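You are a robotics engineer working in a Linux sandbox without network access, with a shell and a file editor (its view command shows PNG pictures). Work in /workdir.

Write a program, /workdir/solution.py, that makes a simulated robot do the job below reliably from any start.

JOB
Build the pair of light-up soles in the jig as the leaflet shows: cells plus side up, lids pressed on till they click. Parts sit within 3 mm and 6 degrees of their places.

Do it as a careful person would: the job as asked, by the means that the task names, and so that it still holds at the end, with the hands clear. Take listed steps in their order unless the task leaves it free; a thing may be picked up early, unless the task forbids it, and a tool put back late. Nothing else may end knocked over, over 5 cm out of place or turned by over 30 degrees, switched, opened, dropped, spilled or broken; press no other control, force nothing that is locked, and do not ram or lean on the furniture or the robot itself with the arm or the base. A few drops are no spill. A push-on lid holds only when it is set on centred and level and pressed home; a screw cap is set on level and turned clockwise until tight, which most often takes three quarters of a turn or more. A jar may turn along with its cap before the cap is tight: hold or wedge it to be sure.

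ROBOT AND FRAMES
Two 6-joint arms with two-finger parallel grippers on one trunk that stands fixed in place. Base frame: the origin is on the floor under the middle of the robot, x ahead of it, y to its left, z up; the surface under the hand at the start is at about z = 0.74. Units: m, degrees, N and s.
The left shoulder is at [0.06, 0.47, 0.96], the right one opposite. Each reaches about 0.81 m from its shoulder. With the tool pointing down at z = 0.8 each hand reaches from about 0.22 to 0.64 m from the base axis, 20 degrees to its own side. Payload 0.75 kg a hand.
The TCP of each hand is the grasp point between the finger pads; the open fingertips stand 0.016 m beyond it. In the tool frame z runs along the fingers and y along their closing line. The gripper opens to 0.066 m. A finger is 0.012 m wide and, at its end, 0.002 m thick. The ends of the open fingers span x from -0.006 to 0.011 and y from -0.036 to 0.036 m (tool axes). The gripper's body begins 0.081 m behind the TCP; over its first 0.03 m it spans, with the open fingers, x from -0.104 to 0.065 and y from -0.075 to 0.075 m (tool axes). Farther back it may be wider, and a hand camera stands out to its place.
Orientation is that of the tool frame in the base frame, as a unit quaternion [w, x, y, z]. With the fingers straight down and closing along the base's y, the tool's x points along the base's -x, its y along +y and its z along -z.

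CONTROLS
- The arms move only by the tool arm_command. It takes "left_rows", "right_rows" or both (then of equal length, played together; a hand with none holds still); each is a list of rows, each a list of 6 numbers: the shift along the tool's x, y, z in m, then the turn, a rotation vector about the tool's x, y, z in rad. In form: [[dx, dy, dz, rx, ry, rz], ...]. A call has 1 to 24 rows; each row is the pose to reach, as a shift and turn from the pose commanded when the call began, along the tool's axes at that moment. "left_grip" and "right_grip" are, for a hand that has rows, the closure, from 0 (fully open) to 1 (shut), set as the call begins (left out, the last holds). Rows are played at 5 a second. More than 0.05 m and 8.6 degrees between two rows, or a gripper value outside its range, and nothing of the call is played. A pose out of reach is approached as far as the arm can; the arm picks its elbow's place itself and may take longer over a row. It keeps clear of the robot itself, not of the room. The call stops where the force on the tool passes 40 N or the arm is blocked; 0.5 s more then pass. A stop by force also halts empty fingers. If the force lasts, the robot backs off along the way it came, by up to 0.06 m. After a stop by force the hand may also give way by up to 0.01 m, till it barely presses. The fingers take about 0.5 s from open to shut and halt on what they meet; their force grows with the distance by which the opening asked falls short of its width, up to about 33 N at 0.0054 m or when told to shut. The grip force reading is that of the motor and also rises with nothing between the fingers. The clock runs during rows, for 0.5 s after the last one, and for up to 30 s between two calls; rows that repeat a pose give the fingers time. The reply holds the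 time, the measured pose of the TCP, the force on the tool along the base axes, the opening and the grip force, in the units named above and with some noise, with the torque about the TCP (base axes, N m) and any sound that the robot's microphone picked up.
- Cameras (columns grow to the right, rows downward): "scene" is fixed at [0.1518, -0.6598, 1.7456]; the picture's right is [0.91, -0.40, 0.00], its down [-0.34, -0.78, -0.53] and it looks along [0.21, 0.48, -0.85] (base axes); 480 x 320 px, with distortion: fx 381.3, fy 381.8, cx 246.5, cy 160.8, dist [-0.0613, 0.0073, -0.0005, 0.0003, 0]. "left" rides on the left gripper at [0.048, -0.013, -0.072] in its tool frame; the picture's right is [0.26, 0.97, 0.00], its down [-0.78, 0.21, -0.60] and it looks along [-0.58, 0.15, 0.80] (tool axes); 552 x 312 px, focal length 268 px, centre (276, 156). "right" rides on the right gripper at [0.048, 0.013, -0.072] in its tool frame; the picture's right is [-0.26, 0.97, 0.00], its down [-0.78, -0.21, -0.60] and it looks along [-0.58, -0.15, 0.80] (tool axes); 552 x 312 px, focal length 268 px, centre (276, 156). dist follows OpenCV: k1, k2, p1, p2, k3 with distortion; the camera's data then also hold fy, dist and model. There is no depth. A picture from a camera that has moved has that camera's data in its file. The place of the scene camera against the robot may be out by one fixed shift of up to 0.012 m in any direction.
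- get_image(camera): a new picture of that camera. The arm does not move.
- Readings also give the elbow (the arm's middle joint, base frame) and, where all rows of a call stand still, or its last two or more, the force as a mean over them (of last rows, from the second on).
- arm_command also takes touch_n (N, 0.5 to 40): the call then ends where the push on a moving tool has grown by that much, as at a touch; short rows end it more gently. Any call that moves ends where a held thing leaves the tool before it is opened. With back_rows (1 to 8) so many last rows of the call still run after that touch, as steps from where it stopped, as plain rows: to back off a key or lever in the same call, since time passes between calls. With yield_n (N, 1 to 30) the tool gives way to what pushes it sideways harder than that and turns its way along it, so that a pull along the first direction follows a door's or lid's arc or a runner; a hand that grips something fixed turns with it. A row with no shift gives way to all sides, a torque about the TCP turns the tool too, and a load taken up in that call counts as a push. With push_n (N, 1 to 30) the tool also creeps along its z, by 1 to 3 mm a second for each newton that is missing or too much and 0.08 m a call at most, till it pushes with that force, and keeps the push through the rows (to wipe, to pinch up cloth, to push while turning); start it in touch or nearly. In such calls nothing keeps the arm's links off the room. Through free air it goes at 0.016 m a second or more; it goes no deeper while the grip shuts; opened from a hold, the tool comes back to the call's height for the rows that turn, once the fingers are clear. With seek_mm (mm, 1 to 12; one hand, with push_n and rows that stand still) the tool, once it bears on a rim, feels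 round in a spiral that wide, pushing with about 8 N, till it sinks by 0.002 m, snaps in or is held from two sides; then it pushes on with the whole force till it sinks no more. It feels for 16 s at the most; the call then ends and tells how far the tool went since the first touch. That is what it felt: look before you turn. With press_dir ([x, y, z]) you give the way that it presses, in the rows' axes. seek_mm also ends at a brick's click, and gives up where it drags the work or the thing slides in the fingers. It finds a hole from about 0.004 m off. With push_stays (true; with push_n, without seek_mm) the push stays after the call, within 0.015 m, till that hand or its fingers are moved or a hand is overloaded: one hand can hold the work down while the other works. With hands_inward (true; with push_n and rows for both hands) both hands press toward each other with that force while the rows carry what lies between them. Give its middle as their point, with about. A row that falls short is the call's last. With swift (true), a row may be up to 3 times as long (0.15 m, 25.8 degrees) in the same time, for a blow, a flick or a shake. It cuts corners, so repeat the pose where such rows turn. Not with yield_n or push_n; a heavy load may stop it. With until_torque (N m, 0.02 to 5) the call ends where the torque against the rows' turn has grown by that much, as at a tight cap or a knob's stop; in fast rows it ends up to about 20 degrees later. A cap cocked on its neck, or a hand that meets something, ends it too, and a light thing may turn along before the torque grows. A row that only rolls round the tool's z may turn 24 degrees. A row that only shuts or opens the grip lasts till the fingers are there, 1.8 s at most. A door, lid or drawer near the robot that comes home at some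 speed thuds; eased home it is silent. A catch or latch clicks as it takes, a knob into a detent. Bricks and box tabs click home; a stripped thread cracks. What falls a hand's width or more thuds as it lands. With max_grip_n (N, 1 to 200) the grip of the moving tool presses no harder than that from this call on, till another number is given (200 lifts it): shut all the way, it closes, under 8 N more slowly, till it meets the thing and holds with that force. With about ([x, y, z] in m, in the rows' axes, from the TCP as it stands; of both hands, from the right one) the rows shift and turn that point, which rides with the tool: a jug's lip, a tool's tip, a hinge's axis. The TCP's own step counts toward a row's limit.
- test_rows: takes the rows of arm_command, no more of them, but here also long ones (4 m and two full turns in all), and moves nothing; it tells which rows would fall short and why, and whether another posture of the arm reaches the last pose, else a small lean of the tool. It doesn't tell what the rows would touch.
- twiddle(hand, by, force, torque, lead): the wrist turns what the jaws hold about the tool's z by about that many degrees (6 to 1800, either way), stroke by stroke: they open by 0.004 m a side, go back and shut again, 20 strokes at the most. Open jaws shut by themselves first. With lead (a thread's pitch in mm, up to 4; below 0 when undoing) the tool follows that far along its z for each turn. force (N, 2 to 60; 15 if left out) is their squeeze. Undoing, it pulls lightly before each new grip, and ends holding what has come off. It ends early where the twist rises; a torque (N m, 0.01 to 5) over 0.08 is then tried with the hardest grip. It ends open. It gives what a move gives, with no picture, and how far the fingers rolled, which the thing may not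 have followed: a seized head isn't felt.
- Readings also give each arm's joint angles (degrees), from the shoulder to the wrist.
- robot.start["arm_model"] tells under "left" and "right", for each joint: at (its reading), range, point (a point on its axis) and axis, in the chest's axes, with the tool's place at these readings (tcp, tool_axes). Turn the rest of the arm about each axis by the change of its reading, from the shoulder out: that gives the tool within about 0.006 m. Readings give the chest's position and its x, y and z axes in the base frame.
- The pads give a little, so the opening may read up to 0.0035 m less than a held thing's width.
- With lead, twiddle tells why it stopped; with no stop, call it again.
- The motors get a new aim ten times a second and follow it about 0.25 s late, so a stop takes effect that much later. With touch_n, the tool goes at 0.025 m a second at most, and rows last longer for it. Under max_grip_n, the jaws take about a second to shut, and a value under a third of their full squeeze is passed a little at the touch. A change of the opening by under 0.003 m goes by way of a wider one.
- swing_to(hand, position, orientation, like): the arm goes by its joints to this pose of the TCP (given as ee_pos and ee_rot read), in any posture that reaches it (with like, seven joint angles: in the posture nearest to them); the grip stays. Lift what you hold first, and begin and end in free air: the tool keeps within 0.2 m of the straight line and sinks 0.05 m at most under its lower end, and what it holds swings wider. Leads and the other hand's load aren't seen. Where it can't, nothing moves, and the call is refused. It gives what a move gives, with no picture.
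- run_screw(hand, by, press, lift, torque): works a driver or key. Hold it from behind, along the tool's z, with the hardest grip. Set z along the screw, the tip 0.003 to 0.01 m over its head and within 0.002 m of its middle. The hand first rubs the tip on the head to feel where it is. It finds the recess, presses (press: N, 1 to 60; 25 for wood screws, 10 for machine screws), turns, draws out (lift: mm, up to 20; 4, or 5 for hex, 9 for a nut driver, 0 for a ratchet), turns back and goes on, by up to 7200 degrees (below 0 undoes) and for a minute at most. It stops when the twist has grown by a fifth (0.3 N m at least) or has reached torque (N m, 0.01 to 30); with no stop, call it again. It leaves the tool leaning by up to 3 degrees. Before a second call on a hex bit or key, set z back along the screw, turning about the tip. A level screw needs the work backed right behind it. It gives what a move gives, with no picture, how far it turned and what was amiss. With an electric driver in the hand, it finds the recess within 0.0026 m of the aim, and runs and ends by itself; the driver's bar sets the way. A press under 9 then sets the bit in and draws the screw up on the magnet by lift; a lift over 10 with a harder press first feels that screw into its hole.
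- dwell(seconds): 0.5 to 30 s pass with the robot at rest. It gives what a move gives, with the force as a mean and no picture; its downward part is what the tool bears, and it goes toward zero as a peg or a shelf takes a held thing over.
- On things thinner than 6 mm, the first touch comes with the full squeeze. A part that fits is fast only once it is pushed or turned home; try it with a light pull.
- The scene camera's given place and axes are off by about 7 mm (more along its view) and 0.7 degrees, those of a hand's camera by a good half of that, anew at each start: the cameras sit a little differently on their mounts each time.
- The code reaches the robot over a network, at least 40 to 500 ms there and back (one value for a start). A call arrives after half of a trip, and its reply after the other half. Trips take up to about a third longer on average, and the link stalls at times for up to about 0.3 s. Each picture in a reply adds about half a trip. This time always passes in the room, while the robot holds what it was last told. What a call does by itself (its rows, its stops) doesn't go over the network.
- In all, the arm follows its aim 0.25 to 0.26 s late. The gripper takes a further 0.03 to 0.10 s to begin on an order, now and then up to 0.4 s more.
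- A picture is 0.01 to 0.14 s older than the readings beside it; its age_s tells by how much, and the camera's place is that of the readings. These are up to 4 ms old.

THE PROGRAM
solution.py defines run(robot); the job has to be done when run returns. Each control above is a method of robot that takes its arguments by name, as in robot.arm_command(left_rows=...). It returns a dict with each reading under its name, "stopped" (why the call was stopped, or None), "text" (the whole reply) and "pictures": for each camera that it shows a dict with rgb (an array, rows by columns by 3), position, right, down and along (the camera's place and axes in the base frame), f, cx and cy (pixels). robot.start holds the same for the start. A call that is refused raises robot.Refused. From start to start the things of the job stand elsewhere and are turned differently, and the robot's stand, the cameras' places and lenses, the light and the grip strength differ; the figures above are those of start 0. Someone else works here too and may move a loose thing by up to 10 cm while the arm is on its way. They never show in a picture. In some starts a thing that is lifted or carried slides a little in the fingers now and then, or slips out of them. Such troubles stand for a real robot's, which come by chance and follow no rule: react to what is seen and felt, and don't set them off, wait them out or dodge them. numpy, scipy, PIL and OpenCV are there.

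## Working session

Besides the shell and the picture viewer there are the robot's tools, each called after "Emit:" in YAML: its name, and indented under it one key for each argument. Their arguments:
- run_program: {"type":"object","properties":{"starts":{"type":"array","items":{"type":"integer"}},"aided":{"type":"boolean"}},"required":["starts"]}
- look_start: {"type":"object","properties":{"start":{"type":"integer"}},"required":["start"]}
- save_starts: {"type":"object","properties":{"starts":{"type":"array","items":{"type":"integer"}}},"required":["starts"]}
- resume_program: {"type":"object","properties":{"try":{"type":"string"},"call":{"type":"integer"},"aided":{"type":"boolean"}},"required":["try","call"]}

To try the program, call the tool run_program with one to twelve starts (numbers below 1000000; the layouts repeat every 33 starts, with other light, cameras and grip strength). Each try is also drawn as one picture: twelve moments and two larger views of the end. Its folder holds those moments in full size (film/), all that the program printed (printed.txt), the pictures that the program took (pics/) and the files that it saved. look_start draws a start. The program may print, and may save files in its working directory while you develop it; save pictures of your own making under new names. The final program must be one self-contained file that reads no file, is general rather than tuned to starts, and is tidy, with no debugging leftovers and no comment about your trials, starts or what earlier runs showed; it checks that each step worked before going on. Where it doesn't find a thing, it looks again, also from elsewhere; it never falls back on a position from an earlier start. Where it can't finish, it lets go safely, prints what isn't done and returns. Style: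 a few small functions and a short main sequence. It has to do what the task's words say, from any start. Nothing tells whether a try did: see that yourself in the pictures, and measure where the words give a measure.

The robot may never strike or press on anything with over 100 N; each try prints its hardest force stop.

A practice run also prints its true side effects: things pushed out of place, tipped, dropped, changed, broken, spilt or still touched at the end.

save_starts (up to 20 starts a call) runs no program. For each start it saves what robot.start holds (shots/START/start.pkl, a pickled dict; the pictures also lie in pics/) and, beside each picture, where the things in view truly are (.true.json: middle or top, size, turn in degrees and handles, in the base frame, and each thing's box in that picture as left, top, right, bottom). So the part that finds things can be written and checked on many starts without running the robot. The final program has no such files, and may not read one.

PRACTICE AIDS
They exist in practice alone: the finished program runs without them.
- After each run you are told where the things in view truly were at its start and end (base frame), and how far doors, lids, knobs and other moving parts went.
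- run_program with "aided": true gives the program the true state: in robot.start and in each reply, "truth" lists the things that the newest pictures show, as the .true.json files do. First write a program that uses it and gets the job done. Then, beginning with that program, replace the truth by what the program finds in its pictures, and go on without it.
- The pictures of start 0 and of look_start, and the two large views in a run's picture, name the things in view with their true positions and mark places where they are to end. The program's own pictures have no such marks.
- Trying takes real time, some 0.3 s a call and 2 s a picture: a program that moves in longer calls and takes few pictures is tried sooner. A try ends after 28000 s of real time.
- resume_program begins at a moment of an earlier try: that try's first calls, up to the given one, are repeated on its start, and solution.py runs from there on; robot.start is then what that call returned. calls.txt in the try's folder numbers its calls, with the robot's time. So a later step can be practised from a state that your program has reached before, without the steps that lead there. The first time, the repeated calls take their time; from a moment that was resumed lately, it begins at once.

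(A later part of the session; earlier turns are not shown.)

Emit:
run_program:
  starts: [151,152,153,154,155,156,157,158,159,160,161,162]

```text
start 151: the program ran to its end; ended at 1223 s after 786 calls; force stops 0; side effects: none; picture: runs/034_start151/film.png
truly, at the start (base frame, m): left outsole middle [0.666, 0.132, 0.747], turned 1.0 degrees; left midsole middle [0.536, -0.278, 0.749], turned -95.0 degrees; left ball cushion middle [0.323, 0.133, 0.744], turned 51.0 degrees; left toe cushion middle [0.735, -0.265, 0.744], turned 8.0 degrees; shank middle [0.549, 0.189, 0.744], turned -164.0 degrees; heel light middle [0.311, 0.274, 0.748], turned -1.0 degrees; coin cell middle [0.62, 0.361, 0.758], turned -120.0 degrees; right outsole middle [0.484, -0.163, 0.747], turned -96.0 degrees; right midsole middle [0.429, 0.47, 0.749], turned 156.0 degrees; right ball cushion middle [0.301, -0.026, 0.744], turned -171.0 degrees; right toe cushion middle [0.345, 0.201, 0.744], turned 172.0 degrees; shank middle [0.393, -0.313, 0.744], turned 15.0 degrees; heel light middle [0.408, -0.41, 0.748], turned -102.0 degrees; coin cell middle [0.63, -0.397, 0.758], turned -86.0 degrees; cell lid middle [0.523, -0.402, 0.745], turned 50.0 degrees; cell rest middle [0.63, -0.397, 0.748], turned -86.0 degrees
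truly, at the end (base frame, m): left outsole middle [0.485, 0.077, 0.755], turned -90.0 degrees; left midsole middle [0.485, 0.077, 0.761], turned -90.0 degrees; left ball cushion middle [0.515, 0.077, 0.768], turned -89.0 degrees; left toe cushion middle [0.553, 0.077, 0.768], turned -91.0 degrees; shank middle [0.472, 0.077, 0.769], turned 91.0 degrees; heel light middle [0.426, 0.076, 0.76], turned 90.0 degrees; right outsole middle [0.485, -0.028, 0.755], turned -90.0 degrees; right midsole middle [0.485, -0.028, 0.761], turned -90.0 degrees; right ball cushion middle [0.515, -0.028, 0.768], turned -90.0 degrees; shank middle [0.472, -0.027, 0.769], turned 90.0 degrees; heel light middle [0.426, -0.027, 0.76], turned 90.0 degrees; coin cell middle [0.426, -0.027, 0.763], turned -39.0 degrees; cell lid middle [0.426, 0.076, 0.77], turned 95.0 degrees; cell lid middle [0.426, -0.027, 0.77], turned 32.0 degrees; cell rest middle [0.63, -0.397, 0.748], turned -86.0 degrees

start 152: the program ran to its end; ended at 1435 s after 762 calls; force stops 0; side effects: none; picture: runs/034_start152/film.png
truly, at the start (base frame, m): left outsole middle [0.47, 0.243, 0.747], turned -98.0 degrees; left midsole middle [0.469, -0.237, 0.749], turned -113.0 degrees; left ball cushion middle [0.291, 0.265, 0.744], turned 32.0 degrees; left toe cushion middle [0.229, 0.004, 0.744], turned 97.0 degrees; shank middle [0.569, 0.485, 0.744], turned 45.0 degrees; heel light middle [0.346, 0.556, 0.748], turned -59.0 degrees; coin cell middle [0.649, 0.412, 0.758], turned -94.0 degrees; right outsole middle [0.616, 0.056, 0.747], turned -178.0 degrees; right midsole middle [0.412, 0.414, 0.749], turned -91.0 degrees; right toe cushion middle [0.266, 0.381, 0.744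], turned -77.0 degrees; shank middle [0.309, -0.266, 0.744], turned -1.0 degrees; heel light middle [0.7, -0.365, 0.748], turned -100.0 degrees; coin cell middle [0.642, -0.306, 0.758], turned -81.0 degrees; cell lid middle [0.459, 0.545, 0.745], turned 134.0 degrees; cell lid middle [0.617, -0.159, 0.745], turned 178.0 degrees; cell rest middle [0.642, -0.306, 0.748], turned -81.0 degrees
truly, at the end (base frame, m): left outsole middle [0.435, 0.127, 0.755], turned -89.0 degrees; left midsole middle [0.436, 0.127, 0.761], turned -89.0 degrees; left ball cushion middle [0.466, 0.127, 0.768], turned -89.0 degrees; left toe cushion middle [0.504, 0.128, 0.768], turned -89.0 degrees; shank middle [0.423, 0.126, 0.769], turned -88.0 degrees; heel light middle [0.377, 0.125, 0.76], turned 91.0 degrees; right outsole middle [0.435, 0.022, 0.755], turned -90.0 degrees; right midsole middle [0.435, 0.022, 0.761], turned -90.0 degrees; right ball cushion middle [0.466, 0.022, 0.768], turned -89.0 degrees; right toe cushion middle [0.503, 0.022, 0.768], turned -91.0 degrees; shank middle [0.422, 0.022, 0.769], turned -90.0 degrees; heel light middle [0.376, 0.022, 0.76], turned -90.0 degrees; cell lid middle [0.377, 0.125, 0.77], turned -75.0 degrees; cell lid middle [0.376, 0.022, 0.771], turned -140.0 degrees; cell rest middle [0.641, -0.305, 0.748], turned -81.0 degrees

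start 153: the program ran to its end; ended at 1117 s after 664 calls; force stops 0; side effects: none; picture: runs/034_start153/film.png
truly, at the start (base frame, m): left outsole middle [0.526, 0.206, 0.747], turned 47.0 degrees; left midsole middle [0.636, -0.378, 0.749], turned -11.0 degrees; left ball cushion middle [0.25, 0.208, 0.744], turned 179.0 degrees; left toe cushion middle [0.262, -0.144, 0.744], turned 143.0 degrees; shank middle [0.261, -0.005, 0.744], turned -154.0 degrees; heel light middle [0.27, 0.453, 0.748], turned -39.0 degrees; coin cell middle [0.541, 0.387, 0.758], turned -118.0 degrees; right outsole middle [0.458, -0.283, 0.747], turned 54.0 degrees; right midsole middle [0.309, 0.324, 0.749], turned -96.0 degrees; right ball cushion middle [0.607, -0.19, 0.744], turned -155.0 degrees; right toe cushion middle [0.369, 0.416, 0.744], turned -48.0 degrees; shank middle [0.264, -0.242, 0.744], turned 66.0 degrees; heel light middle [0.256, -0.379, 0.748], turned 67.0 degrees; coin cell middle [0.532, -0.444, 0.758], turned -66.0 degrees; cell lid middle [0.322, 0.134, 0.745], turned -83.0 degrees; cell lid middle [0.363, -0.433, 0.745], turned -160.0 degrees
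truly, at the end (base frame, m): left outsole middle [0.434, 0.027, 0.755], turned -90.0 degrees; left midsole middle [0.435, 0.027, 0.761], turned -90.0 degrees; left ball cushion middle [0.466, 0.027, 0.768], turned -90.0 degrees; left toe cushion middle [0.503, 0.026, 0.768], turned -90.0 degrees; shank middle [0.422, 0.026, 0.769], turned -90.0 degrees; heel light middle [0.376, 0.026, 0.76], turned 90.0 degrees; right outsole middle [0.435, -0.078, 0.755], turned -90.0 degrees; right midsole middle [0.436, -0.078, 0.761], turned -90.0 degrees; right ball cushion middle [0.466, -0.078, 0.768], turned -89.0 degrees; right toe cushion middle [0.504, -0.078, 0.768], turned -90.0 degrees; shank middle [0.422, -0.078, 0.769], turned -91.0 degrees; heel light middle [0.378, -0.078, 0.76], turned -90.0 degrees; cell lid middle [0.376, 0.026, 0.77], turned -9.0 degrees; cell lid middle [0.378, -0.078, 0.77], turned 90.0 degrees; cell rest middle [0.532, -0.444, 0.748], turned -66.0 degrees; cell rest middle [0.541, 0.387, 0.748], turned -118.0 degrees

start 154: the program ran to its end; ended at 1570 s after 972 calls; force stops 0; side effects: none; picture: runs/034_start154/film.png
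truly, at the start (base frame, m): left outsole middle [0.636, 0.337, 0.747], turned -177.0 degrees; left midsole middle [0.521, -0.122, 0.749], turned -83.0 degrees; left ball cushion middle [0.298, 0.189, 0.744], turned -51.0 degrees; left toe cushion middle [0.319, -0.212, 0.744], turned -176.0 degrees; shank middle [0.63, 0.634, 0.744], turned 119.0 degrees; heel light middle [0.659, 0.559, 0.748], turned 178.0 degrees; coin cell middle [0.497, 0.491, 0.758], turned -82.0 degrees; right outsole middle [0.406, -0.006, 0.747], turned -87.0 degrees; right midsole middle [0.376, 0.327, 0.749], turned 86.0 degrees; right ball cushion middle [0.671, 0.14, 0.744], turned 73.0 degrees; right toe cushion middle [0.432, 0.574, 0.744], turned -45.0 degrees; shank middle [0.296, -0.276, 0.744], turned 59.0 degrees; heel light middle [0.677, -0.141, 0.748], turned -61.0 degrees; coin cell middle [0.629, -0.211, 0.758], turned -71.0 degrees; cell lid middle [0.589, 0.574, 0.745], turned 8.0 degrees; cell lid middle [0.522, -0.299, 0.745], turned 99.0 degrees
truly, at the end (base frame, m): left outsole middle [0.485, 0.227, 0.755], turned -90.0 degrees; left midsole middle [0.486, 0.227, 0.761], turned -89.0 degrees; left ball cushion middle [0.516, 0.228, 0.768], turned -89.0 degrees; left toe cushion middle [0.554, 0.227, 0.768], turned -90.0 degrees; shank middle [0.473, 0.227, 0.769], turned 91.0 degrees; heel light middle [0.427, 0.226, 0.76], turned 91.0 degrees; right outsole middle [0.486, 0.122, 0.755], turned -90.0 degrees; right midsole middle [0.486, 0.122, 0.761], turned -89.0 degrees; right ball cushion middle [0.516, 0.122, 0.768], turned -90.0 degrees; right toe cushion middle [0.554, 0.123, 0.768], turned -90.0 degrees; shank middle [0.473, 0.122, 0.769], turned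 90.0 degrees; heel light middle [0.427, 0.122, 0.76], turned -89.0 degrees; cell lid middle [0.427, 0.226, 0.77], turned 119.0 degrees; cell lid middle [0.427, 0.122, 0.77], turned 85.0 degrees; cell rest middle [0.497, 0.491, 0.748], turned -82.0 degrees; sole leaflet middle [0.825, 0.249, 0.873], turned -90.0 degrees

start 155: the program ran to its end; ended at 1472 s after 911 calls; force stops 0; side effects: none; picture: runs/034_start155/film.png
truly, at the start (base frame, m): left outsole middle [0.493, 0.156, 0.747], turned -91.0 degrees; left midsole middle [0.429, -0.457, 0.749], turned -63.0 degrees; left ball cushion middle [0.331, 0.167, 0.744], turned -91.0 degrees; left toe cushion middle [0.305, -0.155, 0.744], turned -97.0 degrees; shank middle [0.317, 0.288, 0.744], turned -148.0 degrees; heel light middle [0.305, 0.052, 0.748], turned -155.0 degrees; right outsole middle [0.489, -0.227, 0.747], turned -96.0 degrees; right midsole middle [0.501, 0.259, 0.749], turned -95.0 degrees; right ball cushion middle [0.32, -0.334, 0.744], turned 179.0 degrees; right toe cushion middle [0.448, 0.382, 0.744], turned -115.0 degrees; shank middle [0.659, -0.326, 0.744], turned 51.0 degrees; heel light middle [0.289, -0.26, 0.748], turned -93.0 degrees; coin cell middle [0.527, -0.322, 0.758], turned -75.0 degrees; cell lid middle [0.31, 0.227, 0.745], turned 125.0 degrees; cell lid middle [0.668, -0.186, 0.745], turned -81.0 degrees; cell rest middle [0.527, -0.322, 0.748], turned -75.0 degrees
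truly, at the end (base frame, m): left outsole middle [0.484, 0.028, 0.755], turned -90.0 degrees; left midsole middle [0.485, 0.028, 0.761], turned -90.0 degrees; left ball cushion middle [0.515, 0.028, 0.768], turned -91.0 degrees; left toe cushion middle [0.553, 0.028, 0.768], turned -90.0 degrees; shank middle [0.472, 0.028, 0.769], turned -91.0 degrees; heel light middle [0.426, 0.027, 0.76], turned -90.0 degrees; right outsole middle [0.485, -0.078, 0.755], turned -90.0 degrees; right midsole middle [0.486, -0.078, 0.761], turned -90.0 degrees; right ball cushion middle [0.517, -0.078, 0.768], turned -90.0 degrees; right toe cushion middle [0.555, -0.078, 0.768], turned -91.0 degrees; shank middle [0.474, -0.078, 0.769], turned 90.0 degrees; heel light middle [0.428, -0.077, 0.76], turned 89.0 degrees; coin cell middle [0.427, -0.078, 0.763], turned -6.0 degrees; cell lid middle [0.426, 0.027, 0.77], turned -52.0 degrees; cell lid middle [0.428, -0.077, 0.77], turned 9.0 degrees; cell rest middle [0.527, -0.322, 0.748], turned -75.0 degrees

start 156: the program ran to its end; ended at 1774 s after 998 calls; force stops 0; side effects: none; picture: runs/034_start156/film.png
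truly, at the start (base frame, m): left outsole middle [0.393, 0.257, 0.747], turned -88.0 degrees; left midsole middle [0.356, -0.219, 0.749], turned 88.0 degrees; left ball cushion middle [0.235, 0.021, 0.744], turned -22.0 degrees; left toe cushion middle [0.398, -0.327, 0.744], turned 29.0 degrees; shank middle [0.35, 0.512, 0.744], turned -41.0 degrees; heel light middle [0.569, 0.331, 0.748], turned 94.0 degrees; right outsole middle [0.598, -0.093, 0.747], turned -16.0 degrees; right midsole middle [0.431, 0.392, 0.749], turned -78.0 degrees; right ball cushion middle [0.482, -0.106, 0.744], turned 20.0 degrees; right toe cushion middle [0.592, 0.224, 0.744], turned 117.0 degrees; shank middle [0.416, -0.418, 0.744], turned -47.0 degrees; heel light middle [0.524, -0.254, 0.748], turned 102.0 degrees; coin cell middle [0.536, -0.355, 0.758], turned -92.0 degrees; cell lid middle [0.294, 0.396, 0.745], turned 161.0 degrees; cell lid middle [0.578, -0.253, 0.745], turned -76.0 degrees; cell rest middle [0.536, -0.355, 0.748], turned -92.0 degrees
truly, at the end (base frame, m): left outsole middle [0.436, 0.127, 0.755], turned -90.0 degrees; left midsole middle [0.437, 0.127, 0.761], turned -89.0 degrees; left ball cushion middle [0.467, 0.127, 0.768], turned -89.0 degrees; left toe cushion middle [0.505, 0.127, 0.768], turned -91.0 degrees; shank middle [0.423, 0.126, 0.769], turned 91.0 degrees; heel light middle [0.378, 0.125, 0.76], turned 90.0 degrees; right outsole middle [0.436, 0.023, 0.755], turned -90.0 degrees; right midsole middle [0.436, 0.023, 0.761], turned -91.0 degrees; right ball cushion middle [0.467, 0.023, 0.768], turned -90.0 degrees; shank middle [0.423, 0.024, 0.769], turned -91.0 degrees; heel light middle [0.378, 0.025, 0.76], turned 89.0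 degrees; coin cell middle [0.378, 0.024, 0.763], turned -76.0 degrees; cell lid middle [0.378, 0.125, 0.77], turned -10.0 degrees; cell lid middle [0.378, 0.025, 0.77], turned 17.0 degrees; cell rest middle [0.536, -0.355, 0.748], turned -92.0 degrees

start 157: the program ran to its end; ended at 1261 s after 671 calls; force stops 0; side effects: none; picture: runs/034_start157/film.png
truly, at the start (base frame, m): left outsole middle [0.511, 0.259, 0.747], turned -90.0 degrees; left midsole middle [0.494, -0.226, 0.749], turned -93.0 degrees; left ball cushion middle [0.318, 0.145, 0.744], turned 145.0 degrees; left toe cushion middle [0.303, 0.03, 0.744], turned -132.0 degrees; shank middle [0.391, 0.385, 0.744], turned 2.0 degrees; heel light middle [0.364, 0.214, 0.748], turned -163.0 degrees; right outsole middle [0.524, -0.111, 0.747], turned -87.0 degrees; right midsole middle [0.533, 0.369, 0.749], turned -82.0 degrees; right ball cushion middle [0.39, -0.319, 0.744], turned 140.0 degrees; right toe cushion middle [0.32, 0.363, 0.744], turned 170.0 degrees; shank middle [0.325, -0.079, 0.744], turned 114.0 degrees; heel light middle [0.349, -0.235, 0.748], turned -42.0 degrees; coin cell middle [0.47, -0.364, 0.758], turned -110.0 degrees; cell lid middle [0.64, 0.27, 0.745], turned -178.0 degrees; cell lid middle [0.289, -0.309, 0.745], turned -171.0 degrees; cell rest middle [0.47, -0.364, 0.748], turned -110.0 degrees
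truly, at the end (base frame, m): left outsole middle [0.485, 0.127, 0.755], turned -90.0 degrees; left midsole middle [0.486, 0.127, 0.761], turned -89.0 degrees; left ball cushion middle [0.517, 0.127, 0.768], turned -90.0 degrees; left toe cushion middle [0.555, 0.128, 0.768], turned -89.0 degrees; shank middle [0.473, 0.126, 0.769], turned 91.0 degrees; heel light middle [0.427, 0.125, 0.76], turned 91.0 degrees; right outsole middle [0.486, 0.023, 0.755], turned -90.0 degrees; right midsole middle [0.486, 0.023, 0.761], turned -91.0 degrees; right ball cushion middle [0.516, 0.023, 0.768], turned -91.0 degrees; right toe cushion middle [0.554, 0.023, 0.768], turned -91.0 degrees; shank middle [0.473, 0.023, 0.769], turned 89.0 degrees; heel light middle [0.427, 0.024, 0.76], turned 89.0 degrees; cell lid middle [0.427, 0.125, 0.77], turned 149.0 degrees; cell lid middle [0.427, 0.024, 0.77], turned 76.0 degrees; cell rest middle [0.47, -0.364, 0.748], turned -110.0 degrees

start 158: the program ran to its end; ended at 1259 s after 787 calls; force stops 0; side effects: none; picture: runs/034_start158/film.png
truly, at the start (base frame, m): left outsole middle [0.406, 0.163, 0.747], turned -89.0 degrees; left midsole middle [0.478, -0.31, 0.749], turned -157.0 degrees; left toe cushion middle [0.357, -0.476, 0.744], turned -87.0 degrees; shank middle [0.582, 0.173, 0.744], turned 167.0 degrees; heel light middle [0.677, 0.384, 0.748], turned -78.0 degrees; coin cell middle [0.445, 0.412, 0.758], turned -120.0 degrees; right outsole middle [0.535, -0.522, 0.747], turned -71.0 degrees; right midsole middle [0.416, 0.295, 0.749], turned -114.0 degrees; right ball cushion middle [0.304, -0.333, 0.744], turned 95.0 degrees; right toe cushion middle [0.279, -0.071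, 0.744], turned 163.0 degrees; shank middle [0.259, -0.238, 0.744], turned -76.0 degrees; heel light middle [0.357, -0.194, 0.748], turned -173.0 degrees; coin cell middle [0.626, -0.392, 0.758], turned -116.0 degrees; cell lid middle [0.555, 0.284, 0.745], turned 134.0 degrees; cell lid middle [0.585, -0.082, 0.745], turned 46.0 degrees; cell rest middle [0.626, -0.392, 0.748], turned -116.0 degrees
truly, at the end (base frame, m): left outsole middle [0.436, 0.027, 0.755], turned -90.0 degrees; left midsole middle [0.436, 0.027, 0.761], turned -90.0 degrees; left ball cushion middle [0.467, 0.027, 0.768], turned -89.0 degrees; left toe cushion middle [0.504, 0.028, 0.768], turned -90.0 degrees; shank middle [0.423, 0.027, 0.769], turned 91.0 degrees; heel light middle [0.378, 0.026, 0.76], turned -90.0 degrees; right outsole middle [0.436, -0.077, 0.755], turned -91.0 degrees; right midsole middle [0.437, -0.077, 0.761], turned -91.0 degrees; right ball cushion middle [0.467, -0.077, 0.768], turned -91.0 degrees; right toe cushion middle [0.505, -0.077, 0.768], turned -91.0 degrees; cell lid middle [0.378, 0.026, 0.77], turned 35.0 degrees; cell rest middle [0.626, -0.392, 0.748], turned -117.0 degrees; sole leaflet middle [0.735, -0.051, 0.873], turned -92.0 degrees; cell rest middle [0.445, 0.412, 0.748], turned -120.0 degrees

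start 159: the program ran to its end; ended at 1202 s after 720 calls; force stops 0; side effects: none; picture: runs/034_start159/film.png
truly, at the start (base frame, m): left outsole middle [0.51, 0.165, 0.747], turned -88.0 degrees; left midsole middle [0.363, -0.485, 0.749], turned 141.0 degrees; left ball cushion middle [0.323, 0.179, 0.744], turned -51.0 degrees; left toe cushion middle [0.325, 0.067, 0.744], turned 39.0 degrees; shank middle [0.333, 0.372, 0.744], turned -117.0 degrees; heel light middle [0.62, 0.422, 0.748], turned 142.0 degrees; coin cell middle [0.551, 0.409, 0.758], turned -66.0 degrees; right outsole middle [0.521, -0.242, 0.747], turned 59.0 degrees; right midsole middle [0.49, 0.28, 0.749], turned -90.0 degrees; right ball cushion middle [0.358, -0.183, 0.744], turned 88.0 degrees; right toe cushion middle [0.332, 0.269, 0.744], turned 180.0 degrees; shank middle [0.673, -0.29, 0.744], turned 1.0 degrees; heel light middle [0.5, -0.408, 0.748], turned 113.0 degrees; coin cell middle [0.571, -0.372, 0.758], turned -55.0 degrees; cell lid middle [0.711, 0.341, 0.745], turned 74.0 degrees; cell rest middle [0.571, -0.372, 0.748], turned -55.0 degrees
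truly, at the end (base frame, m): left outsole middle [0.485, 0.027, 0.755], turned -90.0 degrees; left midsole middle [0.486, 0.027, 0.761], turned -89.0 degrees; left ball cushion middle [0.517, 0.028, 0.769], turned -89.0 degrees; left toe cushion middle [0.554, 0.028, 0.769], turned -89.0 degrees; shank middle [0.473, 0.026, 0.769], turned -89.0 degrees; heel light middle [0.427, 0.026, 0.76], turned 91.0 degrees; right outsole middle [0.485, -0.077, 0.755], turned -89.0 degrees; right midsole middle [0.485, -0.077, 0.761], turned -89.0 degrees; right ball cushion middle [0.516, -0.077, 0.768], turned -89.0 degrees; shank middle [0.472, -0.077, 0.769], turned 91.0 degrees; heel light middle [0.426, -0.078, 0.76], turned -89.0 degrees; cell lid middle [0.427, 0.026, 0.77], turned 24.0 degrees; cell lid middle [0.426, -0.078, 0.77], turned -177.0 degrees; cell rest middle [0.571, -0.372, 0.748], turned -55.0 degrees

start 160: the program ran to its end; ended at 1059 s after 741 calls; force stops 0; side effects: none; picture: runs/034_start160/film.png
truly, at the start (base frame, m): left outsole middle [0.451, 0.355, 0.747], turned -120.0 degrees; left midsole middle [0.378, -0.195, 0.749], turned -94.0 degrees; left ball cushion middle [0.268, 0.308, 0.744], turned 58.0 degrees; shank middle [0.591, 0.319, 0.744], turned 151.0 degrees; heel light middle [0.535, 0.611, 0.748], turned -85.0 degrees; coin cell middle [0.607, 0.49, 0.758], turned -97.0 degrees; right outsole middle [0.447, -0.081, 0.747], turned -86.0 degrees; right midsole middle [0.384, 0.57, 0.749], turned -143.0 degrees; right ball cushion middle [0.267, 0.0, 0.744], turned 72.0 degrees; right toe cushion middle [0.256, 0.508, 0.744], turned -103.0 degrees; shank middle [0.272, -0.084, 0.744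], turned -16.0 degrees; heel light middle [0.525, -0.178, 0.748], turned 82.0 degrees; coin cell middle [0.628, -0.253, 0.758], turned -102.0 degrees; cell lid middle [0.247, 0.431, 0.745], turned 176.0 degrees; cell lid middle [0.593, -0.042, 0.745], turned -78.0 degrees; cell rest middle [0.607, 0.49, 0.748], turned -97.0 degrees
truly, at the end (base frame, m): left outsole middle [0.435, 0.177, 0.755], turned -90.0 degrees; left midsole middle [0.436, 0.177, 0.761], turned -91.0 degrees; left ball cushion middle [0.467, 0.177, 0.768], turned -91.0 degrees; left toe cushion middle [0.504, 0.176, 0.768], turned -89.0 degrees; shank middle [0.423, 0.177, 0.769], turned -90.0 degrees; heel light middle [0.377, 0.177, 0.76], turned -90.0 degrees; right outsole middle [0.436, 0.073, 0.755], turned -90.0 degrees; right midsole middle [0.436, 0.073, 0.761], turned -90.0 degrees; right ball cushion middle [0.466, 0.073, 0.769], turned -90.0 degrees; right toe cushion middle [0.505, 0.073, 0.769], turned -91.0 degrees; shank middle [0.423, 0.074, 0.769], turned 89.0 degrees; heel light middle [0.378, 0.074, 0.761], turned 89.0 degrees; cell lid middle [0.377, 0.177, 0.77], turned -156.0 degrees; cell lid middle [0.378, 0.074, 0.77], turned -25.0 degrees; cell rest middle [0.607, 0.49, 0.748], turned -97.0 degrees; cell rest middle [0.627, -0.253, 0.748], turned -102.0 degrees

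start 161: the program ran to its end; ended at 1167 s after 811 calls; force stops 0; side effects: none; picture: runs/034_start161/film.png
truly, at the start (base frame, m): left outsole middle [0.247, 0.325, 0.747], turned -11.0 degrees; left midsole middle [0.559, -0.234, 0.749], turned 99.0 degrees; left ball cushion middle [0.347, 0.459, 0.744], turned 106.0 degrees; left toe cushion middle [0.377, -0.295, 0.744], turned -115.0 degrees; shank middle [0.371, 0.584, 0.744], turned 26.0 degrees; heel light middle [0.463, 0.489, 0.748], turned -122.0 degrees; coin cell middle [0.641, 0.402, 0.758], turned -89.0 degrees; right outsole middle [0.516, -0.1, 0.747], turned -104.0 degrees; right midsole middle [0.474, 0.327, 0.749], turned -78.0 degrees; right ball cushion middle [0.276, -0.087, 0.744], turned 78.0 degrees; right toe cushion middle [0.239, 0.04, 0.744], turned 166.0 degrees; shank middle [0.386, -0.209, 0.744], turned -32.0 degrees; heel light middle [0.493, -0.41, 0.748], turned -61.0 degrees; coin cell middle [0.556, -0.341, 0.758], turned -121.0 degrees; cell lid middle [0.595, 0.553, 0.745], turned -160.0 degrees; cell lid middle [0.333, -0.109, 0.745], turned -70.0 degrees
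truly, at the end (base frame, m): left outsole middle [0.436, 0.128, 0.755], turned -90.0 degrees; left midsole middle [0.436, 0.128, 0.761], turned -90.0 degrees; left ball cushion middle [0.467, 0.127, 0.768], turned -89.0 degrees; left toe cushion middle [0.504, 0.127, 0.768], turned -91.0 degrees; shank middle [0.423, 0.128, 0.769], turned 89.0 degrees; heel light middle [0.378, 0.127, 0.76], turned 90.0 degrees; right outsole middle [0.436, 0.022, 0.755], turned -90.0 degrees; right midsole middle [0.436, 0.021, 0.761], turned -90.0 degrees; right ball cushion middle [0.466, 0.021, 0.768], turned -90.0 degrees; right toe cushion middle [0.504, 0.022, 0.768], turned -90.0 degrees; shank middle [0.422, 0.021, 0.769], turned -90.0 degrees; heel light middle [0.377, 0.022, 0.76], turned -90.0 degrees; cell lid middle [0.378, 0.127, 0.77], turned 146.0 degrees; cell lid middle [0.377, 0.022, 0.77], turned -109.0 degrees; cell rest middle [0.556, -0.341, 0.748], turned -121.0 degrees

start 162: the program ran to its end; ended at 1130 s after 806 calls; force stops 0; side effects: none; picture: runs/034_start162/film.png
truly, at the start (base frame, m): left outsole middle [0.399, 0.263, 0.747], turned -108.0 degrees; left midsole middle [0.478, -0.295, 0.749], turned -95.0 degrees; left ball cushion middle [0.231, 0.363, 0.744], turned -77.0 degrees; left toe cushion middle [0.318, -0.163, 0.744], turned 8.0 degrees; shank middle [0.393, 0.369, 0.744], turned 143.0 degrees; heel light middle [0.611, 0.396, 0.748], turned 11.0 degrees; right outsole middle [0.468, -0.167, 0.747], turned -92.0 degrees; right midsole middle [0.345, 0.481, 0.749], turned 75.0 degrees; right ball cushion middle [0.322, -0.351, 0.744], turned 169.0 degrees; right toe cushion middle [0.237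, 0.252, 0.744], turned 99.0 degrees; shank middle [0.283, -0.047, 0.744], turned 171.0 degrees; heel light middle [0.524, -0.45, 0.748], turned 50.0 degrees; coin cell middle [0.618, -0.236, 0.758], turned -119.0 degrees; cell lid middle [0.569, 0.287, 0.745], turned 63.0 degrees; cell lid middle [0.689, -0.311, 0.745], turned 167.0 degrees; cell rest middle [0.618, -0.236, 0.748], turned -119.0 degrees
truly, at the end (base frame, m): left outsole middle [0.435, 0.078, 0.755], turned -90.0 degrees; left midsole middle [0.435, 0.078, 0.761], turned -90.0 degrees; left ball cushion middle [0.465, 0.079, 0.768], turned -91.0 degrees; left toe cushion middle [0.503, 0.078, 0.768], turned -91.0 degrees; shank middle [0.422, 0.078, 0.769], turned -91.0 degrees; heel light middle [0.376, 0.078, 0.76], turned 90.0 degrees; right outsole middle [0.435, -0.028, 0.755], turned -90.0 degrees; right midsole middle [0.435, -0.027, 0.761], turned -90.0 degrees; right ball cushion middle [0.466, -0.028, 0.768], turned -89.0 degrees; right toe cushion middle [0.504, -0.027, 0.768], turned -92.0 degrees; shank middle [0.422, -0.027, 0.769], turned 90.0 degrees; cell lid middle [0.376, 0.078, 0.77], turned 23.0 degrees; cell rest middle [0.618, -0.236, 0.748], turned -119.0 degrees; cell rest middle [0.482, 0.409, 0.748], turned -84.0 degrees
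```

```bash
cd /workdir; for s in $(seq 151 162); do echo "== $s: $(cat runs/034_start$s/printed.txt | tr '\n' '|' | cut -c1-300) dwell=$(grep -c dwell runs/034_start$s/calls.txt) pics=$(ls runs/034_start$s/pics/*.png | wc -l)"; done; cat dev/crop.py; cat dev/endv.py; ls runs/034_start158 runs/034_start158/film
```

```text
== 151:  dwell=0 pics=277
== 152:  dwell=0 pics=293
== 153:  dwell=0 pics=242
== 154:  dwell=0 pics=401
== 155:  dwell=0 pics=328
== 156:  dwell=3 pics=384
== 157:  dwell=0 pics=245
== 158:  dwell=0 pics=275
== 159:  dwell=0 pics=275
== 160:  dwell=0 pics=295
== 161:  dwell=0 pics=338
== 162:  dwell=0 pics=331
import sys,cv2,numpy as np,glob,os,json
# crop.py RUN x y z from to [half_mm] [max] : crops of the program's pictures around a point (mm)
d=glob.glob(f'/workdir/runs/{sys.argv[1]}')[0];p=np.array(list(map(float,sys.argv[2:5])))/1000;lo,hi=int(sys.argv[5]),int(sys.argv[6])
half=float(sys.argv[7])/1000 if len(sys.argv)>7 else .045;mx=int(sys.argv[8]) if len(sys.argv)>8 else 48;L=[];S=170 if mx>20 else 330
for n,f in sorted((int(os.path.basename(f).split('_')[0]),f) for f in glob.glob(d+'/pics/*.png') if 'scene' not in f):
    if not lo<=n<=hi: continue
    j=json.load(open(f[:-3]+'json'));c=np.array([j['right'],j['down'],j['along']])@(p-j['position'])
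    if c[2]<.03 or c[2]>.33: continue
    u,v=j['f']*c[:2]/c[2]+[j['cx'],j['cy']];r=j['f']*half/c[2]
    if not(15<u<537 and 10<v<302): continue
    k=S/2/r;im=cv2.warpAffine(cv2.imread(f),np.array([[k,0,S/2-k*u],[0,k,S/2-k*v]]),(S,S),flags=cv2.INTER_CUBIC)
    if (im.max(2)<55).mean()>.5: continue
    cv2.putText(im,os.path.basename(f)[:-4],(2,12),0,.45,(0,255,0),1);L.append(im)
if len(L)>mx: L=[L[i] for i in np.linspace(0,len(L)-1,mx).round().astype(int)]
cols=8 if mx>20 else 4;print(len(L))
while len(L)%cols:L.append(L[0]*0)
cv2.imwrite('/workdir/v/a.png',np.vstack([np.hstack(L[i:i+cols]) for i in range(0,len(L),cols)]))
"""endv.py RUN: the last hand pictures that show the whole work, one for each start."""
import sys,glob,cv2,numpy as np,json,os
ims=[]
for d in sorted(glob.glob(f'/workdir/runs/{sys.argv[1]}_start*')):
    f=sorted(glob.glob(d+'/film/*'))
    if len(sys.argv)>2: print(f)
    break
runs/034_start158:
calls.txt
film
film.png
pics
printed.txt
solution.py

runs/034_start158/film:
00_0s.png
01_36s.png
02_87s.png
03_131s.png
04_207s.png
05_293s.png
06_456s.png
07_629s.png
08_781s.png
09_919s.png
10_1134s.png
11_1259s.png
```

View /workdir/runs/034_start158/film.png

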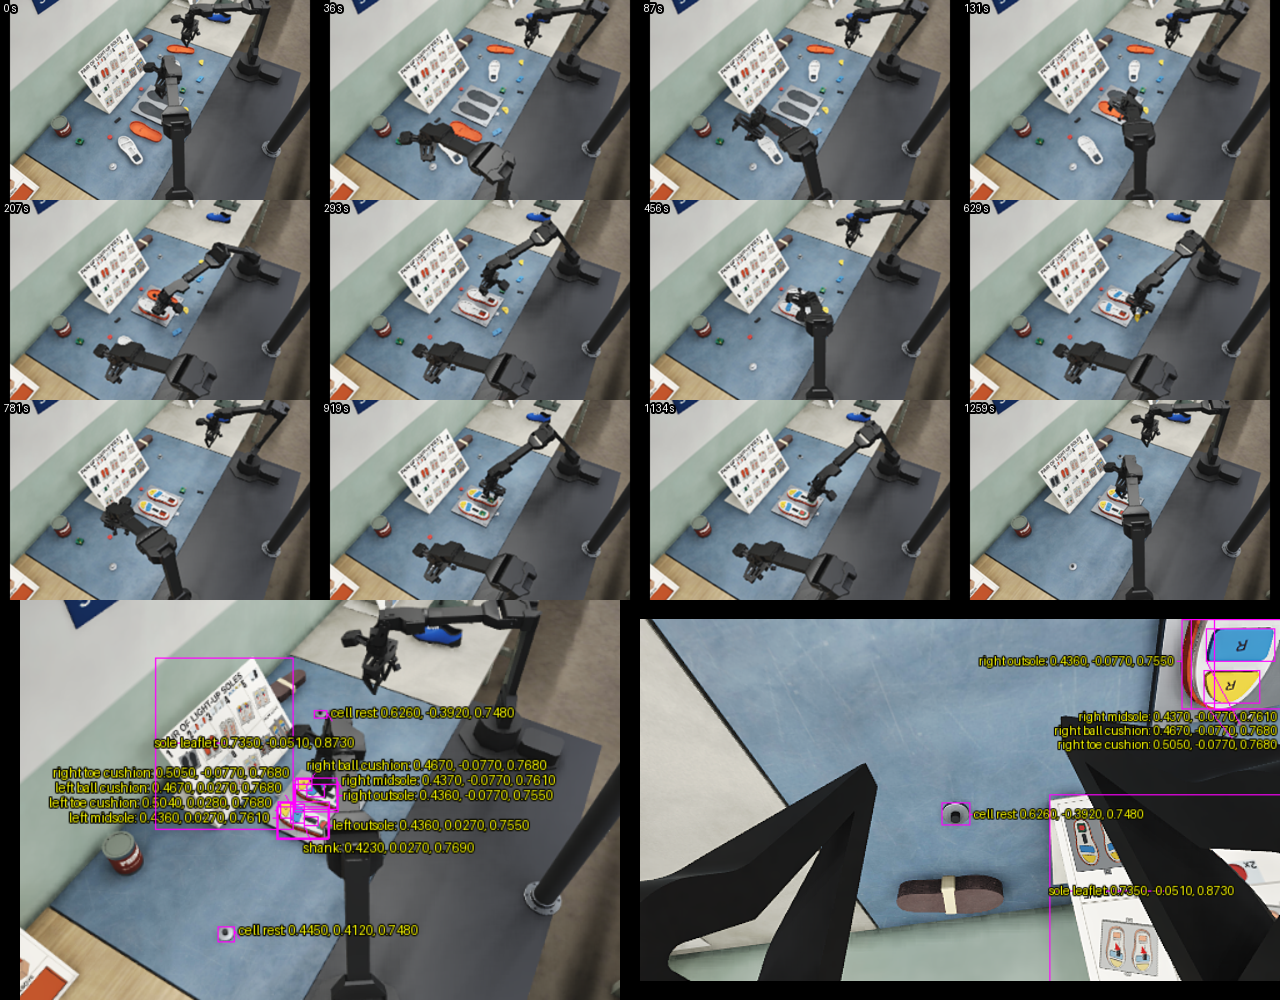

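```bash
cd /workdir; python3 dev/crop.py 034_start158 378 -77 768 560 2000 25 48; sed -n '1,400p' dev/src/f_job.py
```

```text
41


# ---------------------------------------------------------------- finding the parts

ORDER = ("outsole", "midsole", "ball cushion", "toe cushion", "shank", "heel light", "cell", "lid")
# These lie in shallow pockets, which a jolt may take them out of.
SHALLOW = ("ball cushion", "toe cushion", "shank")
SOUGHT = ("jig", "cell rest", "outsole", "midsole", "ball cushion", "toe cushion", "heel light", "shank", "lid")
ASKEW = np.r_[3, 3, 3, rad([9, 9, 4])]
ON_REST = np.r_[1.5, 1.5, LYING[2:]]
FALLEN = np.r_[8, 8, 10, rad([12, 12, 12])]
SURVEY = [(310, 500), (300, 270), (290, 50), (450, 30), (470, 270), (480, 510), (650, 500), (650, 280), (620, 80)]
SPOTS = at_height(np.mgrid[230:731:50, -600:601:50].reshape(2, -1).T, TABLE)


class Job:
    def __init__(self, robot):
        self.robot, self.world = robot, World()
        self.room = Room(self.world)
        self.arms = {side: Arm(robot, self.room, side) for side in (1, -1)}
        self.outer_first = sorted(self.arms.values(), key=lambda arm: -arm.side * arm.T[1, 3])
        self.busy, self.undone = None, {}

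    @property
    def jig(self):
        return max(self.world.all("jig"), key=lambda t: t.score)

    def use(self, side):
        """Gives the bench to one arm."""
        if self.busy not in (None, self.arms[side]):
            self.busy.travel(self.busy.home)
        self.busy = self.arms[side]
        return self.busy

    def scan(self, view):
        for kind in SOUGHT:
            self.world.notice(view, kind)
        for shank in self.loose("shank", 1):
            dark_sided = self.world.all("midsole") + self.world.all("heel light")
            if not shank.askew and any(t.covers(shank.T, 0) for t in dark_sided):
                self.world.things.remove(shank)
        self.room.note(view)

    def glances(self, points, distance):
        """Pictures of one place after another, each from another side than the last."""
        views = []
        for point in points:
            arm = self.viewer(point)
            T, cost = arm.viewpoint(point, distance, 0, views)
            if cost < np.inf:
                arm.travel(T, OPEN)
                views = [self.look(arm)]
                yield views[0]

    def sweep(self, shown):
        """Scans the bench, each picture aimed at the spot that has been shown least."""
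        def least_shown():
            spot = SPOTS[shown.argmin()]
            shown[norm(SPOTS - spot, axis=1) < 60] += 0.5
            return spot

        for view in self.glances((least_shown() for _ in range(30)), 280):
            self.scan(view)
            shown += view.takes_in(SPOTS)
            yield view

    def survey(self):
        shown = norm(SPOTS - SPOTS.mean(0), axis=1) / 2000
        for arm in self.outer_first:
            arm.travel(arm.home, OPEN)
        for side in (1, -1):
            arm, shots = self.use(side), []
            for x, y in SURVEY:
                T, cost = arm.viewpoint(np.array([x, y * side, TABLE]), 300)
                if cost < np.inf:
                    arm.travel(T)
                    shots.append(arm.picture())
            arm.mount = fit_mount([View(p, arm.mount, OPEN) for p, _ in shots], arm.mount, OPEN)
            log('MOUNT', fit_mount.quality, deg(twist(inv(given_mount(side)) @ arm.mount)))  #DEV
            for shot in shots[3:] + shots[2::-1]:
                self.scan(view := arm.view(*shot))
                shown += view.takes_in(SPOTS)
        log('SURVEY', ''.join(f'{len(self.world.all(k))}' for k in SOUGHT))  #DEV
        for count, _ in enumerate(self.sweep(shown), 1):
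            if count >= 4 and all(len(self.world.all(kind)) >= 2 - (kind == "jig") for kind in SOUGHT):
                break
        if not self.world.all("jig"):
            raise Trouble("no jig is to be found")
        for rest in self.world.all("cell rest"):
            self.world.put(Thing("cell", 1), raised(rest.T, REST_HEIGHT), ON_REST)
        log('SURVEY', ''.join(f'{len(self.world.all(k))}' for k in SOUGHT))  #DEV

    def seat_for(self, kind, side):
        """The thing that a part goes into, and the part's pose in its frame."""
        if kind == "outsole":
            return self.jig, pose((*JIG_POCKET * [side, 1], 7.9))
        if kind in POCKETS:
            base, local = "midsole", pose((*np.multiply(POCKETS[kind][0], [side, 1]), 12.2 * (kind != "heel light")))
        else:
            base, height = {"midsole": ("outsole", 4.1), "cell": ("heel light", 9), "lid": ("heel light", 13)}[kind]
            local = pose(height * Z)
        if not self.fitted(base, side):
            raise Trouble(f"the {base} must go in first")
        return self.fitted(base, side)[0], local

    def fitted(self, kind, side):
        return [t for t in self.world.all(kind) if t.fitted and t.side == side]

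    def loose(self, kind, side):
        return [t for t in self.world.all(kind) if not t.seat and (t.side == side or kind not in HANDED)]

    def viewer(self, point):
        """Gives the bench to the arm that sees a point best."""
        costs = {side: arm.viewpoint(point, 200)[1] + (arm is not self.busy) for side, arm in self.arms.items()}
        return self.use(min(costs, key=costs.get))

    def look(self, arm):
        """A picture, which is also tied to the jig and to what lies in it."""
        view = arm.look()
        covered = [t.seat for t in self.world.all("midsole") if t is not arm.load]
        for thing in self.world.things:
            if thing.kind in ("jig", "cell rest") or thing.fitted and thing.shape.holes and thing not in covered:
                if not self.world.observe(view, thing, enough=0.18) and thing.fitted:
                    self.world.find_again(view, thing)
        return view

    def surround(self, thing, T, doubt):
        """Pictures from three sides of a part that lies near this pose."""
        self.world.put(thing, T, doubt)
        arm, views = self.viewer(thing.top), []
        for _ in range(3):
            hand, cost = arm.viewpoint(thing.top, 135 + thing.shape.radius, 0.55, views)
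            if cost < np.inf:
                arm.travel(hand, OPEN)
                views.append(self.look(arm))
        return views

    def triangulate(self, views, thing, starts, doubt):
        """Finds how a part lies near one of these poses, the first being the likeliest. Tells whether it does."""
        fits, reaches = [], np.geomspace(2.5 * doubt[2], 2, 5)
        for T in starts if views else []:
            looks = [(view, view.camera, self.world.hidden(view, thing, T)) for view in views]
            d, _, share, count = fit(looks, thing.shape, T, np.diag(doubt ** 2), None, thing.foot, reaches)
            T = T @ untwist(d)
            colour = np.median([coloured(view, thing.kind, thing.shape, T) for view in views])
            fits.append((share * (count > 0.5 * len(thing.shape.rim) and colour > 0.5) - 0.04 * bool(fits), T))
            if len(fits) == 1: log('colour', thing.kind, colour)  #DEV
        share, T = max(fits, key=lambda f: f[0], default=(0, starts[0]))
        note('inspect', thing.kind, thing.side, starts, [(v.n, v.camera, v.arm.mount, v.arm.width) for v in views], thing.seat and thing.goal, truth_of(thing))  #DEV
        log('inspect', thing.kind, np.array([f[0] * 10 for f in fits]), deg(twist(inv(starts[0]) @ T)), 'proud', thing.seat and thing.proud(T), truth_of(thing))  #DEV
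        self.world.put(thing, T, ASKEW / 2)
        return share > 0.6

    def plus_up(self, cell):
        """Looks for the plus on a cell."""
        seen = False
        for view in self.glances([cell.top] * 3, 140):
            if cell.seat or self.world.observe(view, cell):
                seen = True
                log('PLUS', plus_contrast(view, cell), truth_of(cell))  #DEV
                if plus_contrast(view, cell) > 0.12:
                    return True
        if not seen:
            raise Lost
        return False

    def examine(self, thing):
        """Finds how a part lies that has turned up again, or drops it from the list. Tells whether it is there."""
        T, askew, thing.askew = thing.T, thing.askew, True
        leans = raised(T, 5) @ spin(at_height(circle(2), 0), min(0.4, 15 / thing.shape.radius))
        views = self.surround(thing, T, FALLEN / 2)
        if not self.triangulate(views, thing, [T, raised(T, 8), raised(T, -8), *leans], FALLEN / 2):
            self.world.things.remove(thing)
            return False
        flat = norm(thing.T[2, :2]) < min(0.15, 3 / thing.shape.radius)
        if flat and not askew and abs(thing.T[2, 3] - T[2, 3]) < 2.5:
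            thing.askew = False
            self.world.put(thing, level(thing.T, T[2, 3]), np.r_[2, 2, ON_REST[2:]])
        return True

    def fallen(self, view, kind):
        """Enters a part that lies unknown on top of something, if there is one."""
        for _, side, T in list(self.world.sightings(view, kind, TABLE + 22, FALLEN)):
            thing = Thing(kind, side)
            thing.T, thing.askew = T, True
            unknown = all(norm((t.T - T)[:2, 3]) > 12 for t in self.world.all(kind))
            if unknown and any(t.covers(T, thing.shape.radius + 5) for t in self.world.things) and self.examine(thing):
                return

    def cells(self, view):
        """Enters the cells that a picture shows on the mat, on a rest or fallen at its foot."""
        self.world.notice(view, "cell")
        places = [(REST_HEIGHT * Z, ON_REST)] + [(p, ASKEW) for d in (32, 44, 56) for p in at_height(circle(d)[::4], 2)]
        for rest in self.world.all("cell rest"):
            if view.takes_in(rest.T[None, :3, 3])[0]:
                fits = [self.world.trial(view, SHAPES[1]["cell"], rest.T @ pose(p), doubt) for p, doubt in places]
                best = np.argmax([share * (count > 25) + 0.2 * (i == 0) for i, (_, share, count) in enumerate(fits)])
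                T, share, _ = fits[best]
                if share > 0.6 and all(norm((t.T - T)[:2, 3]) > 15 for t in self.world.all("cell")):
                    self.world.put(cell := Thing("cell", 1), T, places[best][1])
                    cell.askew = best > 0

    def search(self, kind, side, near):
        """Looks for a part that is missing, from the place where it was last known outward."""
        known = set(self.loose(kind, side))
        for view in self.sweep(norm(SPOTS[:, :2] - near[:2, 3], axis=1) / 200):
            if kind == "cell":
                self.cells(view)
            if not [thing for thing in set(self.loose(kind, side)) - known if self.examine(thing)]:
                self.fallen(view, kind)
            if set(self.loose(kind, side)) - known:
                return
        if not self.loose(kind, side):
            raise Trouble(f"no {kind} is to be found")

    # ------------------------------------------------------------ carrying the parts

    def hold_on(self, view, thing, grasp):
        """A part's pose in the fingers, which may have pushed or turned it. Unseen, it counts as centred by them."""
        for by in (2, 6):
            self.world.loosen(thing, by)
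            if self.world.observe(view, thing):
                return inv(view.hand) @ thing.T
        hold = inv(view.hand) @ thing.T
        return pose(-(hold @ grasp.T)[1, 3] * Y) @ hold

    def sight(self, arm, thing):
        """Looks whether a part still lies where the hand is making for."""
        view, planned, side = self.look(arm), thing.T, thing.side
        if "cushion" in thing.kind and not thing.askew:
            self.world.notice(view, thing.kind)
        change = twist(inv(planned) @ thing.T)
        moved = thing.side != side or norm(change[:3]) > 15 or norm(change[3:]) > 0.3
        if moved or not self.world.observe(view, thing):
            raise Lost

    def straddle(self, arm, thing, grasp):
        """Lowers the open fingers round a part, and once more if they come to rest amiss."""
        allowance, on_mat = np.zeros(3), thing.top[2] - DEPTHS[thing.kind] < TABLE
        for tries in range(6):
            self.sight(arm, thing)
            arm.glide(pose(allowance) @ thing.T @ grasp.T, free=False)
            miss = ((arm.T - thing.T @ grasp.T) @ [3, 0, 16, 1])[:3]
            log('miss', miss @ arm.T[:3, :3], miss[2])  #DEV
            if on_mat:
                miss[2] -= np.clip(miss[2], 0, 1.7)
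            if abs(miss[2]) < 1.3 + np.sqrt(tries) / 2 and abs(miss @ arm.T[:3, 0]) < 2.5:
                return
            allowance -= 0.6 * np.clip(miss, -6, [6, 6, 3 - 2.5 * (miss[2] > DEPTHS[thing.kind] - 1 > 3)])
            allowance[2] = max(allowance[2], -2 if on_mat else -4.5)
            self.world.loosen(thing, 1)
            arm.rise(26)

    def pick(self, thing, leg):
        """Takes hold of a part and lifts it. Returns the arm."""
        arm, grasp = self.use(leg.side), leg.grasp
        thing.tried.append(leg)
        arm.travel(raised(thing.T @ grasp.T, 28) @ pose(-35 * Z), grasp.opening)
        if arm.meets_itself(raised(thing.T @ grasp.T, -6)):
            log('BARRED')  #DEV
            thing.tried.append(leg)
            raise Lost
        self.sight(arm, thing)
        arm.glide(raised(thing.T @ grasp.T, 28))
        self.straddle(arm, thing, grasp)
        arm.grip(0, 15 if thing.kind == "cell" else 200)
        view = self.look(arm)
        log('width', arm.width, grasp.width, truth_of(thing))  #DEV
        if not 0.9 * grasp.width - 2 < arm.width < grasp.width + 3:
            arm.grip(grasp.opening)
            thing.tried.append(leg)
            raise Lost
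        arm.hold = arm.grasped = self.hold_on(view, thing, grasp)
        arm.load, thing.askew = thing, False
        arm.rise(55)
        arm.look()
        return arm

    def let_go(self, arm, T, doubt):
        thing, arm.load = arm.load, None
        arm.grip(arm.width + (5 if thing.kind == "cell" else 8))
        self.world.put(thing, T, doubt)
        arm.rise(55)

    def set_down(self, arm, spot):
        arm.travel(raised(spot, 55) @ inv(arm.hold))
        for height in (22, -1):
            self.look(arm)
            tips = carry(spot @ inv(arm.hold), skin(arm.width))[:, 2].min()
            arm.glide(raised(spot, max(height, TABLE - tips)) @ inv(arm.hold), free=height > 0)
        self.let_go(arm, level(arm.T @ arm.hold, spot[2, 3]), np.r_[2, 2, LYING[2:5], 0.06])

    def free_spot(self, arm):
        """The handiest spot of the mat for the held part."""
        spots = self.room.free_spots(arm.load, 20)
        poses = raised(spots, 2) @ inv(arm.grasped)
        costs = strain(self.world, arm.side, self.room.heights(arm.load), poses, arm.width + 8, 4)
        return spots[np.argmin(costs + norm((poses - arm.T)[:, :3, 3], axis=1) / 200 + spots[:, 2, 3] / 5)]

    def unload(self, arm):
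        """Lets go, low over the mat, of a part whose place in the fingers isn't known."""
        with suppress(Lost):
            if not arm.empty():
                T = raised(self.free_spot(arm), 2) @ inv(arm.grasped)
                arm.travel(raised(T, 55))
                arm.glide(T, free=False)
        arm.load = None
        arm.grip(arm.width + 12)

    def put_on_rest(self, cell):
        """Takes a cell toward a free rest, where slanting fingers can reach round it. Tells whether it could."""
        others = [t for t in self.world.all("cell") if t is not cell]
        for rest in sorted(self.world.all("cell rest"), key=lambda rest: norm(rest.top - cell.top)):
            with suppress(Trouble):
                if not any(rest.covers(t.T) for t in others):
                    leg = route(self.room, cell, raised(rest.T, REST_HEIGHT))
                    log('LEG rest', leg.side, leg.last, np.degrees(np.arcsin(leg.grasp.T[2, 0])), leg.target[:3, 3])  #DEV
                    self.set_down(self.pick(cell, leg), leg.target)
                    cell.tried.pop()
                    return True
        return False

    def turn_over(self, cell):
        """Stands a cell on its edge, drags it past upright and lets it fall on its other face."""
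        if cell.T[2, 3] < TABLE + 5 and self.put_on_rest(cell):
            return
        leg = somersault(self.room, cell)
        log('TURN', leg.side, np.degrees(np.arcsin(leg.grasp.T[2, 0])), leg.target[:3, 3])  #DEV
        arm = self.pick(cell, leg)
        T, ahead = leg.target @ inv(arm.hold), leg.target[:3, 2] * [1, 1, 0]
        arm.travel(raised(T, 55))
        for height in (22, -1.5):
            arm.glide(raised(T, height), free=height > 0)
        arm.trace([pose(step * ahead - (1 + 0.4 * step) * Z) @ T for step in (5, 10, 15)], [4, 4, 4])
        self.let_go(arm, level(pose(13 * ahead) @ leg.target, TABLE), LYING)
        raise Lost

    def descend(self, arm, thing, local, allowance=(0, 0, 0)):
        """Brings the held part down to a pose that is given against its home, looking on the way."""
        arm.travel(raised(thing.goal @ local, 55) @ inv(arm.hold))
        self.look(arm)
        arm.glide(raised(thing.goal @ local, 24) @ inv(arm.hold))
        self.look(arm)
        arm.glide(pose(allowance) @ thing.goal @ local @ inv(arm.hold), free=False)

    def hook_in(self, arm, thing, attempt, allowance):
        """Dips a corner of the held part into the seat and draws it against the walls.

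        Then lays the part level, if the arm can. Tells whether it did.
        """
        depth, heights = thing.depth, self.room.heights(thing)

        def hand(shift, local=np.eye(4)):
            return thing.goal @ pose(shift) @ local @ inv(arm.hold)

        def cost(way):
            T = hand(depth * Z, tipped(thing, way))
            fingers = carry(T, skin(arm.width))[:, 2].min() - thing.seat.top[2]
            reach = norm(carry(T, 16 * Z[None]) - carry(thing.goal, thing.shape.radius * way[None]))
            awkward = strain(self.world, arm.side, heights, T[None], arm.width, 20)[0]
            return awkward + max(0, 4 - fingers) / 2 + reach / 80

        ways = sorted(leads(thing), key=cost)
        if cost(ways[0]) == np.inf:
            raise Lost
        way = ways[attempt % 2] if cost(ways[1]) < cost(ways[0]) + 1 else ways[0]
        self.descend(arm, thing, pose((depth - 4.5) * Z - 3 * way) @ tipped(thing, way))
        log('hook', way, deg(twist(inv(thing.goal) @ arm.T @ arm.hold)))  #DEV
        poses = [hand(3 * way + (depth - 5.5) * Z, tipped(thing, way))]
        levelled = joint_margin(self.world.joints(arm.side, hand(0 * Z))) > 0
        if levelled:
            floor = min(depth - 4.5, arm.room_to_sink()) - 3
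            poses += [hand(2 * way + (depth - 6) * Z), hand(0.5 * way + floor * Z)]
        drawn = pose(allowance + 1.5 * ("cushion" in thing.kind) * thing.goal[:3, :3] @ way)
        arm.trace(drawn @ np.array(poses + [raised(poses[-1], -0.5)]), [5, 8, 4, 2])
        self.stirred(thing)
        return levelled

    def insert(self, arm, thing):
        """Works the held part into its seat, or sets a thin one over it, to drop in. Tells whether that went well."""
        allowance, self.world.click = np.zeros(3), False
        for attempt in range(4):
            levelled = thing.kind in LEADS and self.hook_in(arm, thing, attempt, allowance)
            if thing.kind not in LEADS:
                self.descend(arm, thing, pose((arm.room_to_sink() - 1) * Z), allowance)
            if self.clicked(thing):
                return True
            self.look(arm)
            T = arm.T @ arm.hold
            sunk = np.clip(thing.depth - thing.proud(T), 0, 3) * levelled
            leeway = (1.3 + 0.4 * attempt) * (1.3 if thing.kind == "cell" else 1) + sunk
            riding = "sole" in thing.kind and levelled and sunk < min(2, thing.depth - arm.room_to_sink() - 1.5)
            log('TRIAL', thing.kind, 'OK' if thing.astray(T) < leeway and not riding else 'no', 'proud %.1f depth %.1f lift %.1f' % (thing.proud(T), thing.depth, arm.room_to_sink()), deg(twist(inv(thing.goal) @ T)), truth_of(thing), '' if levelled else 'unlevelled')  #DEV
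            if thing.astray(T) < leeway and not riding:
                return True
            allowance[:2] -= (0.7 if levelled else 0.5) * np.clip((T - thing.goal)[:2, 3], -4, 4)
            arm.rise(thing.depth + 45)
        return False

    def carry_on(self, thing, seat, local):
```

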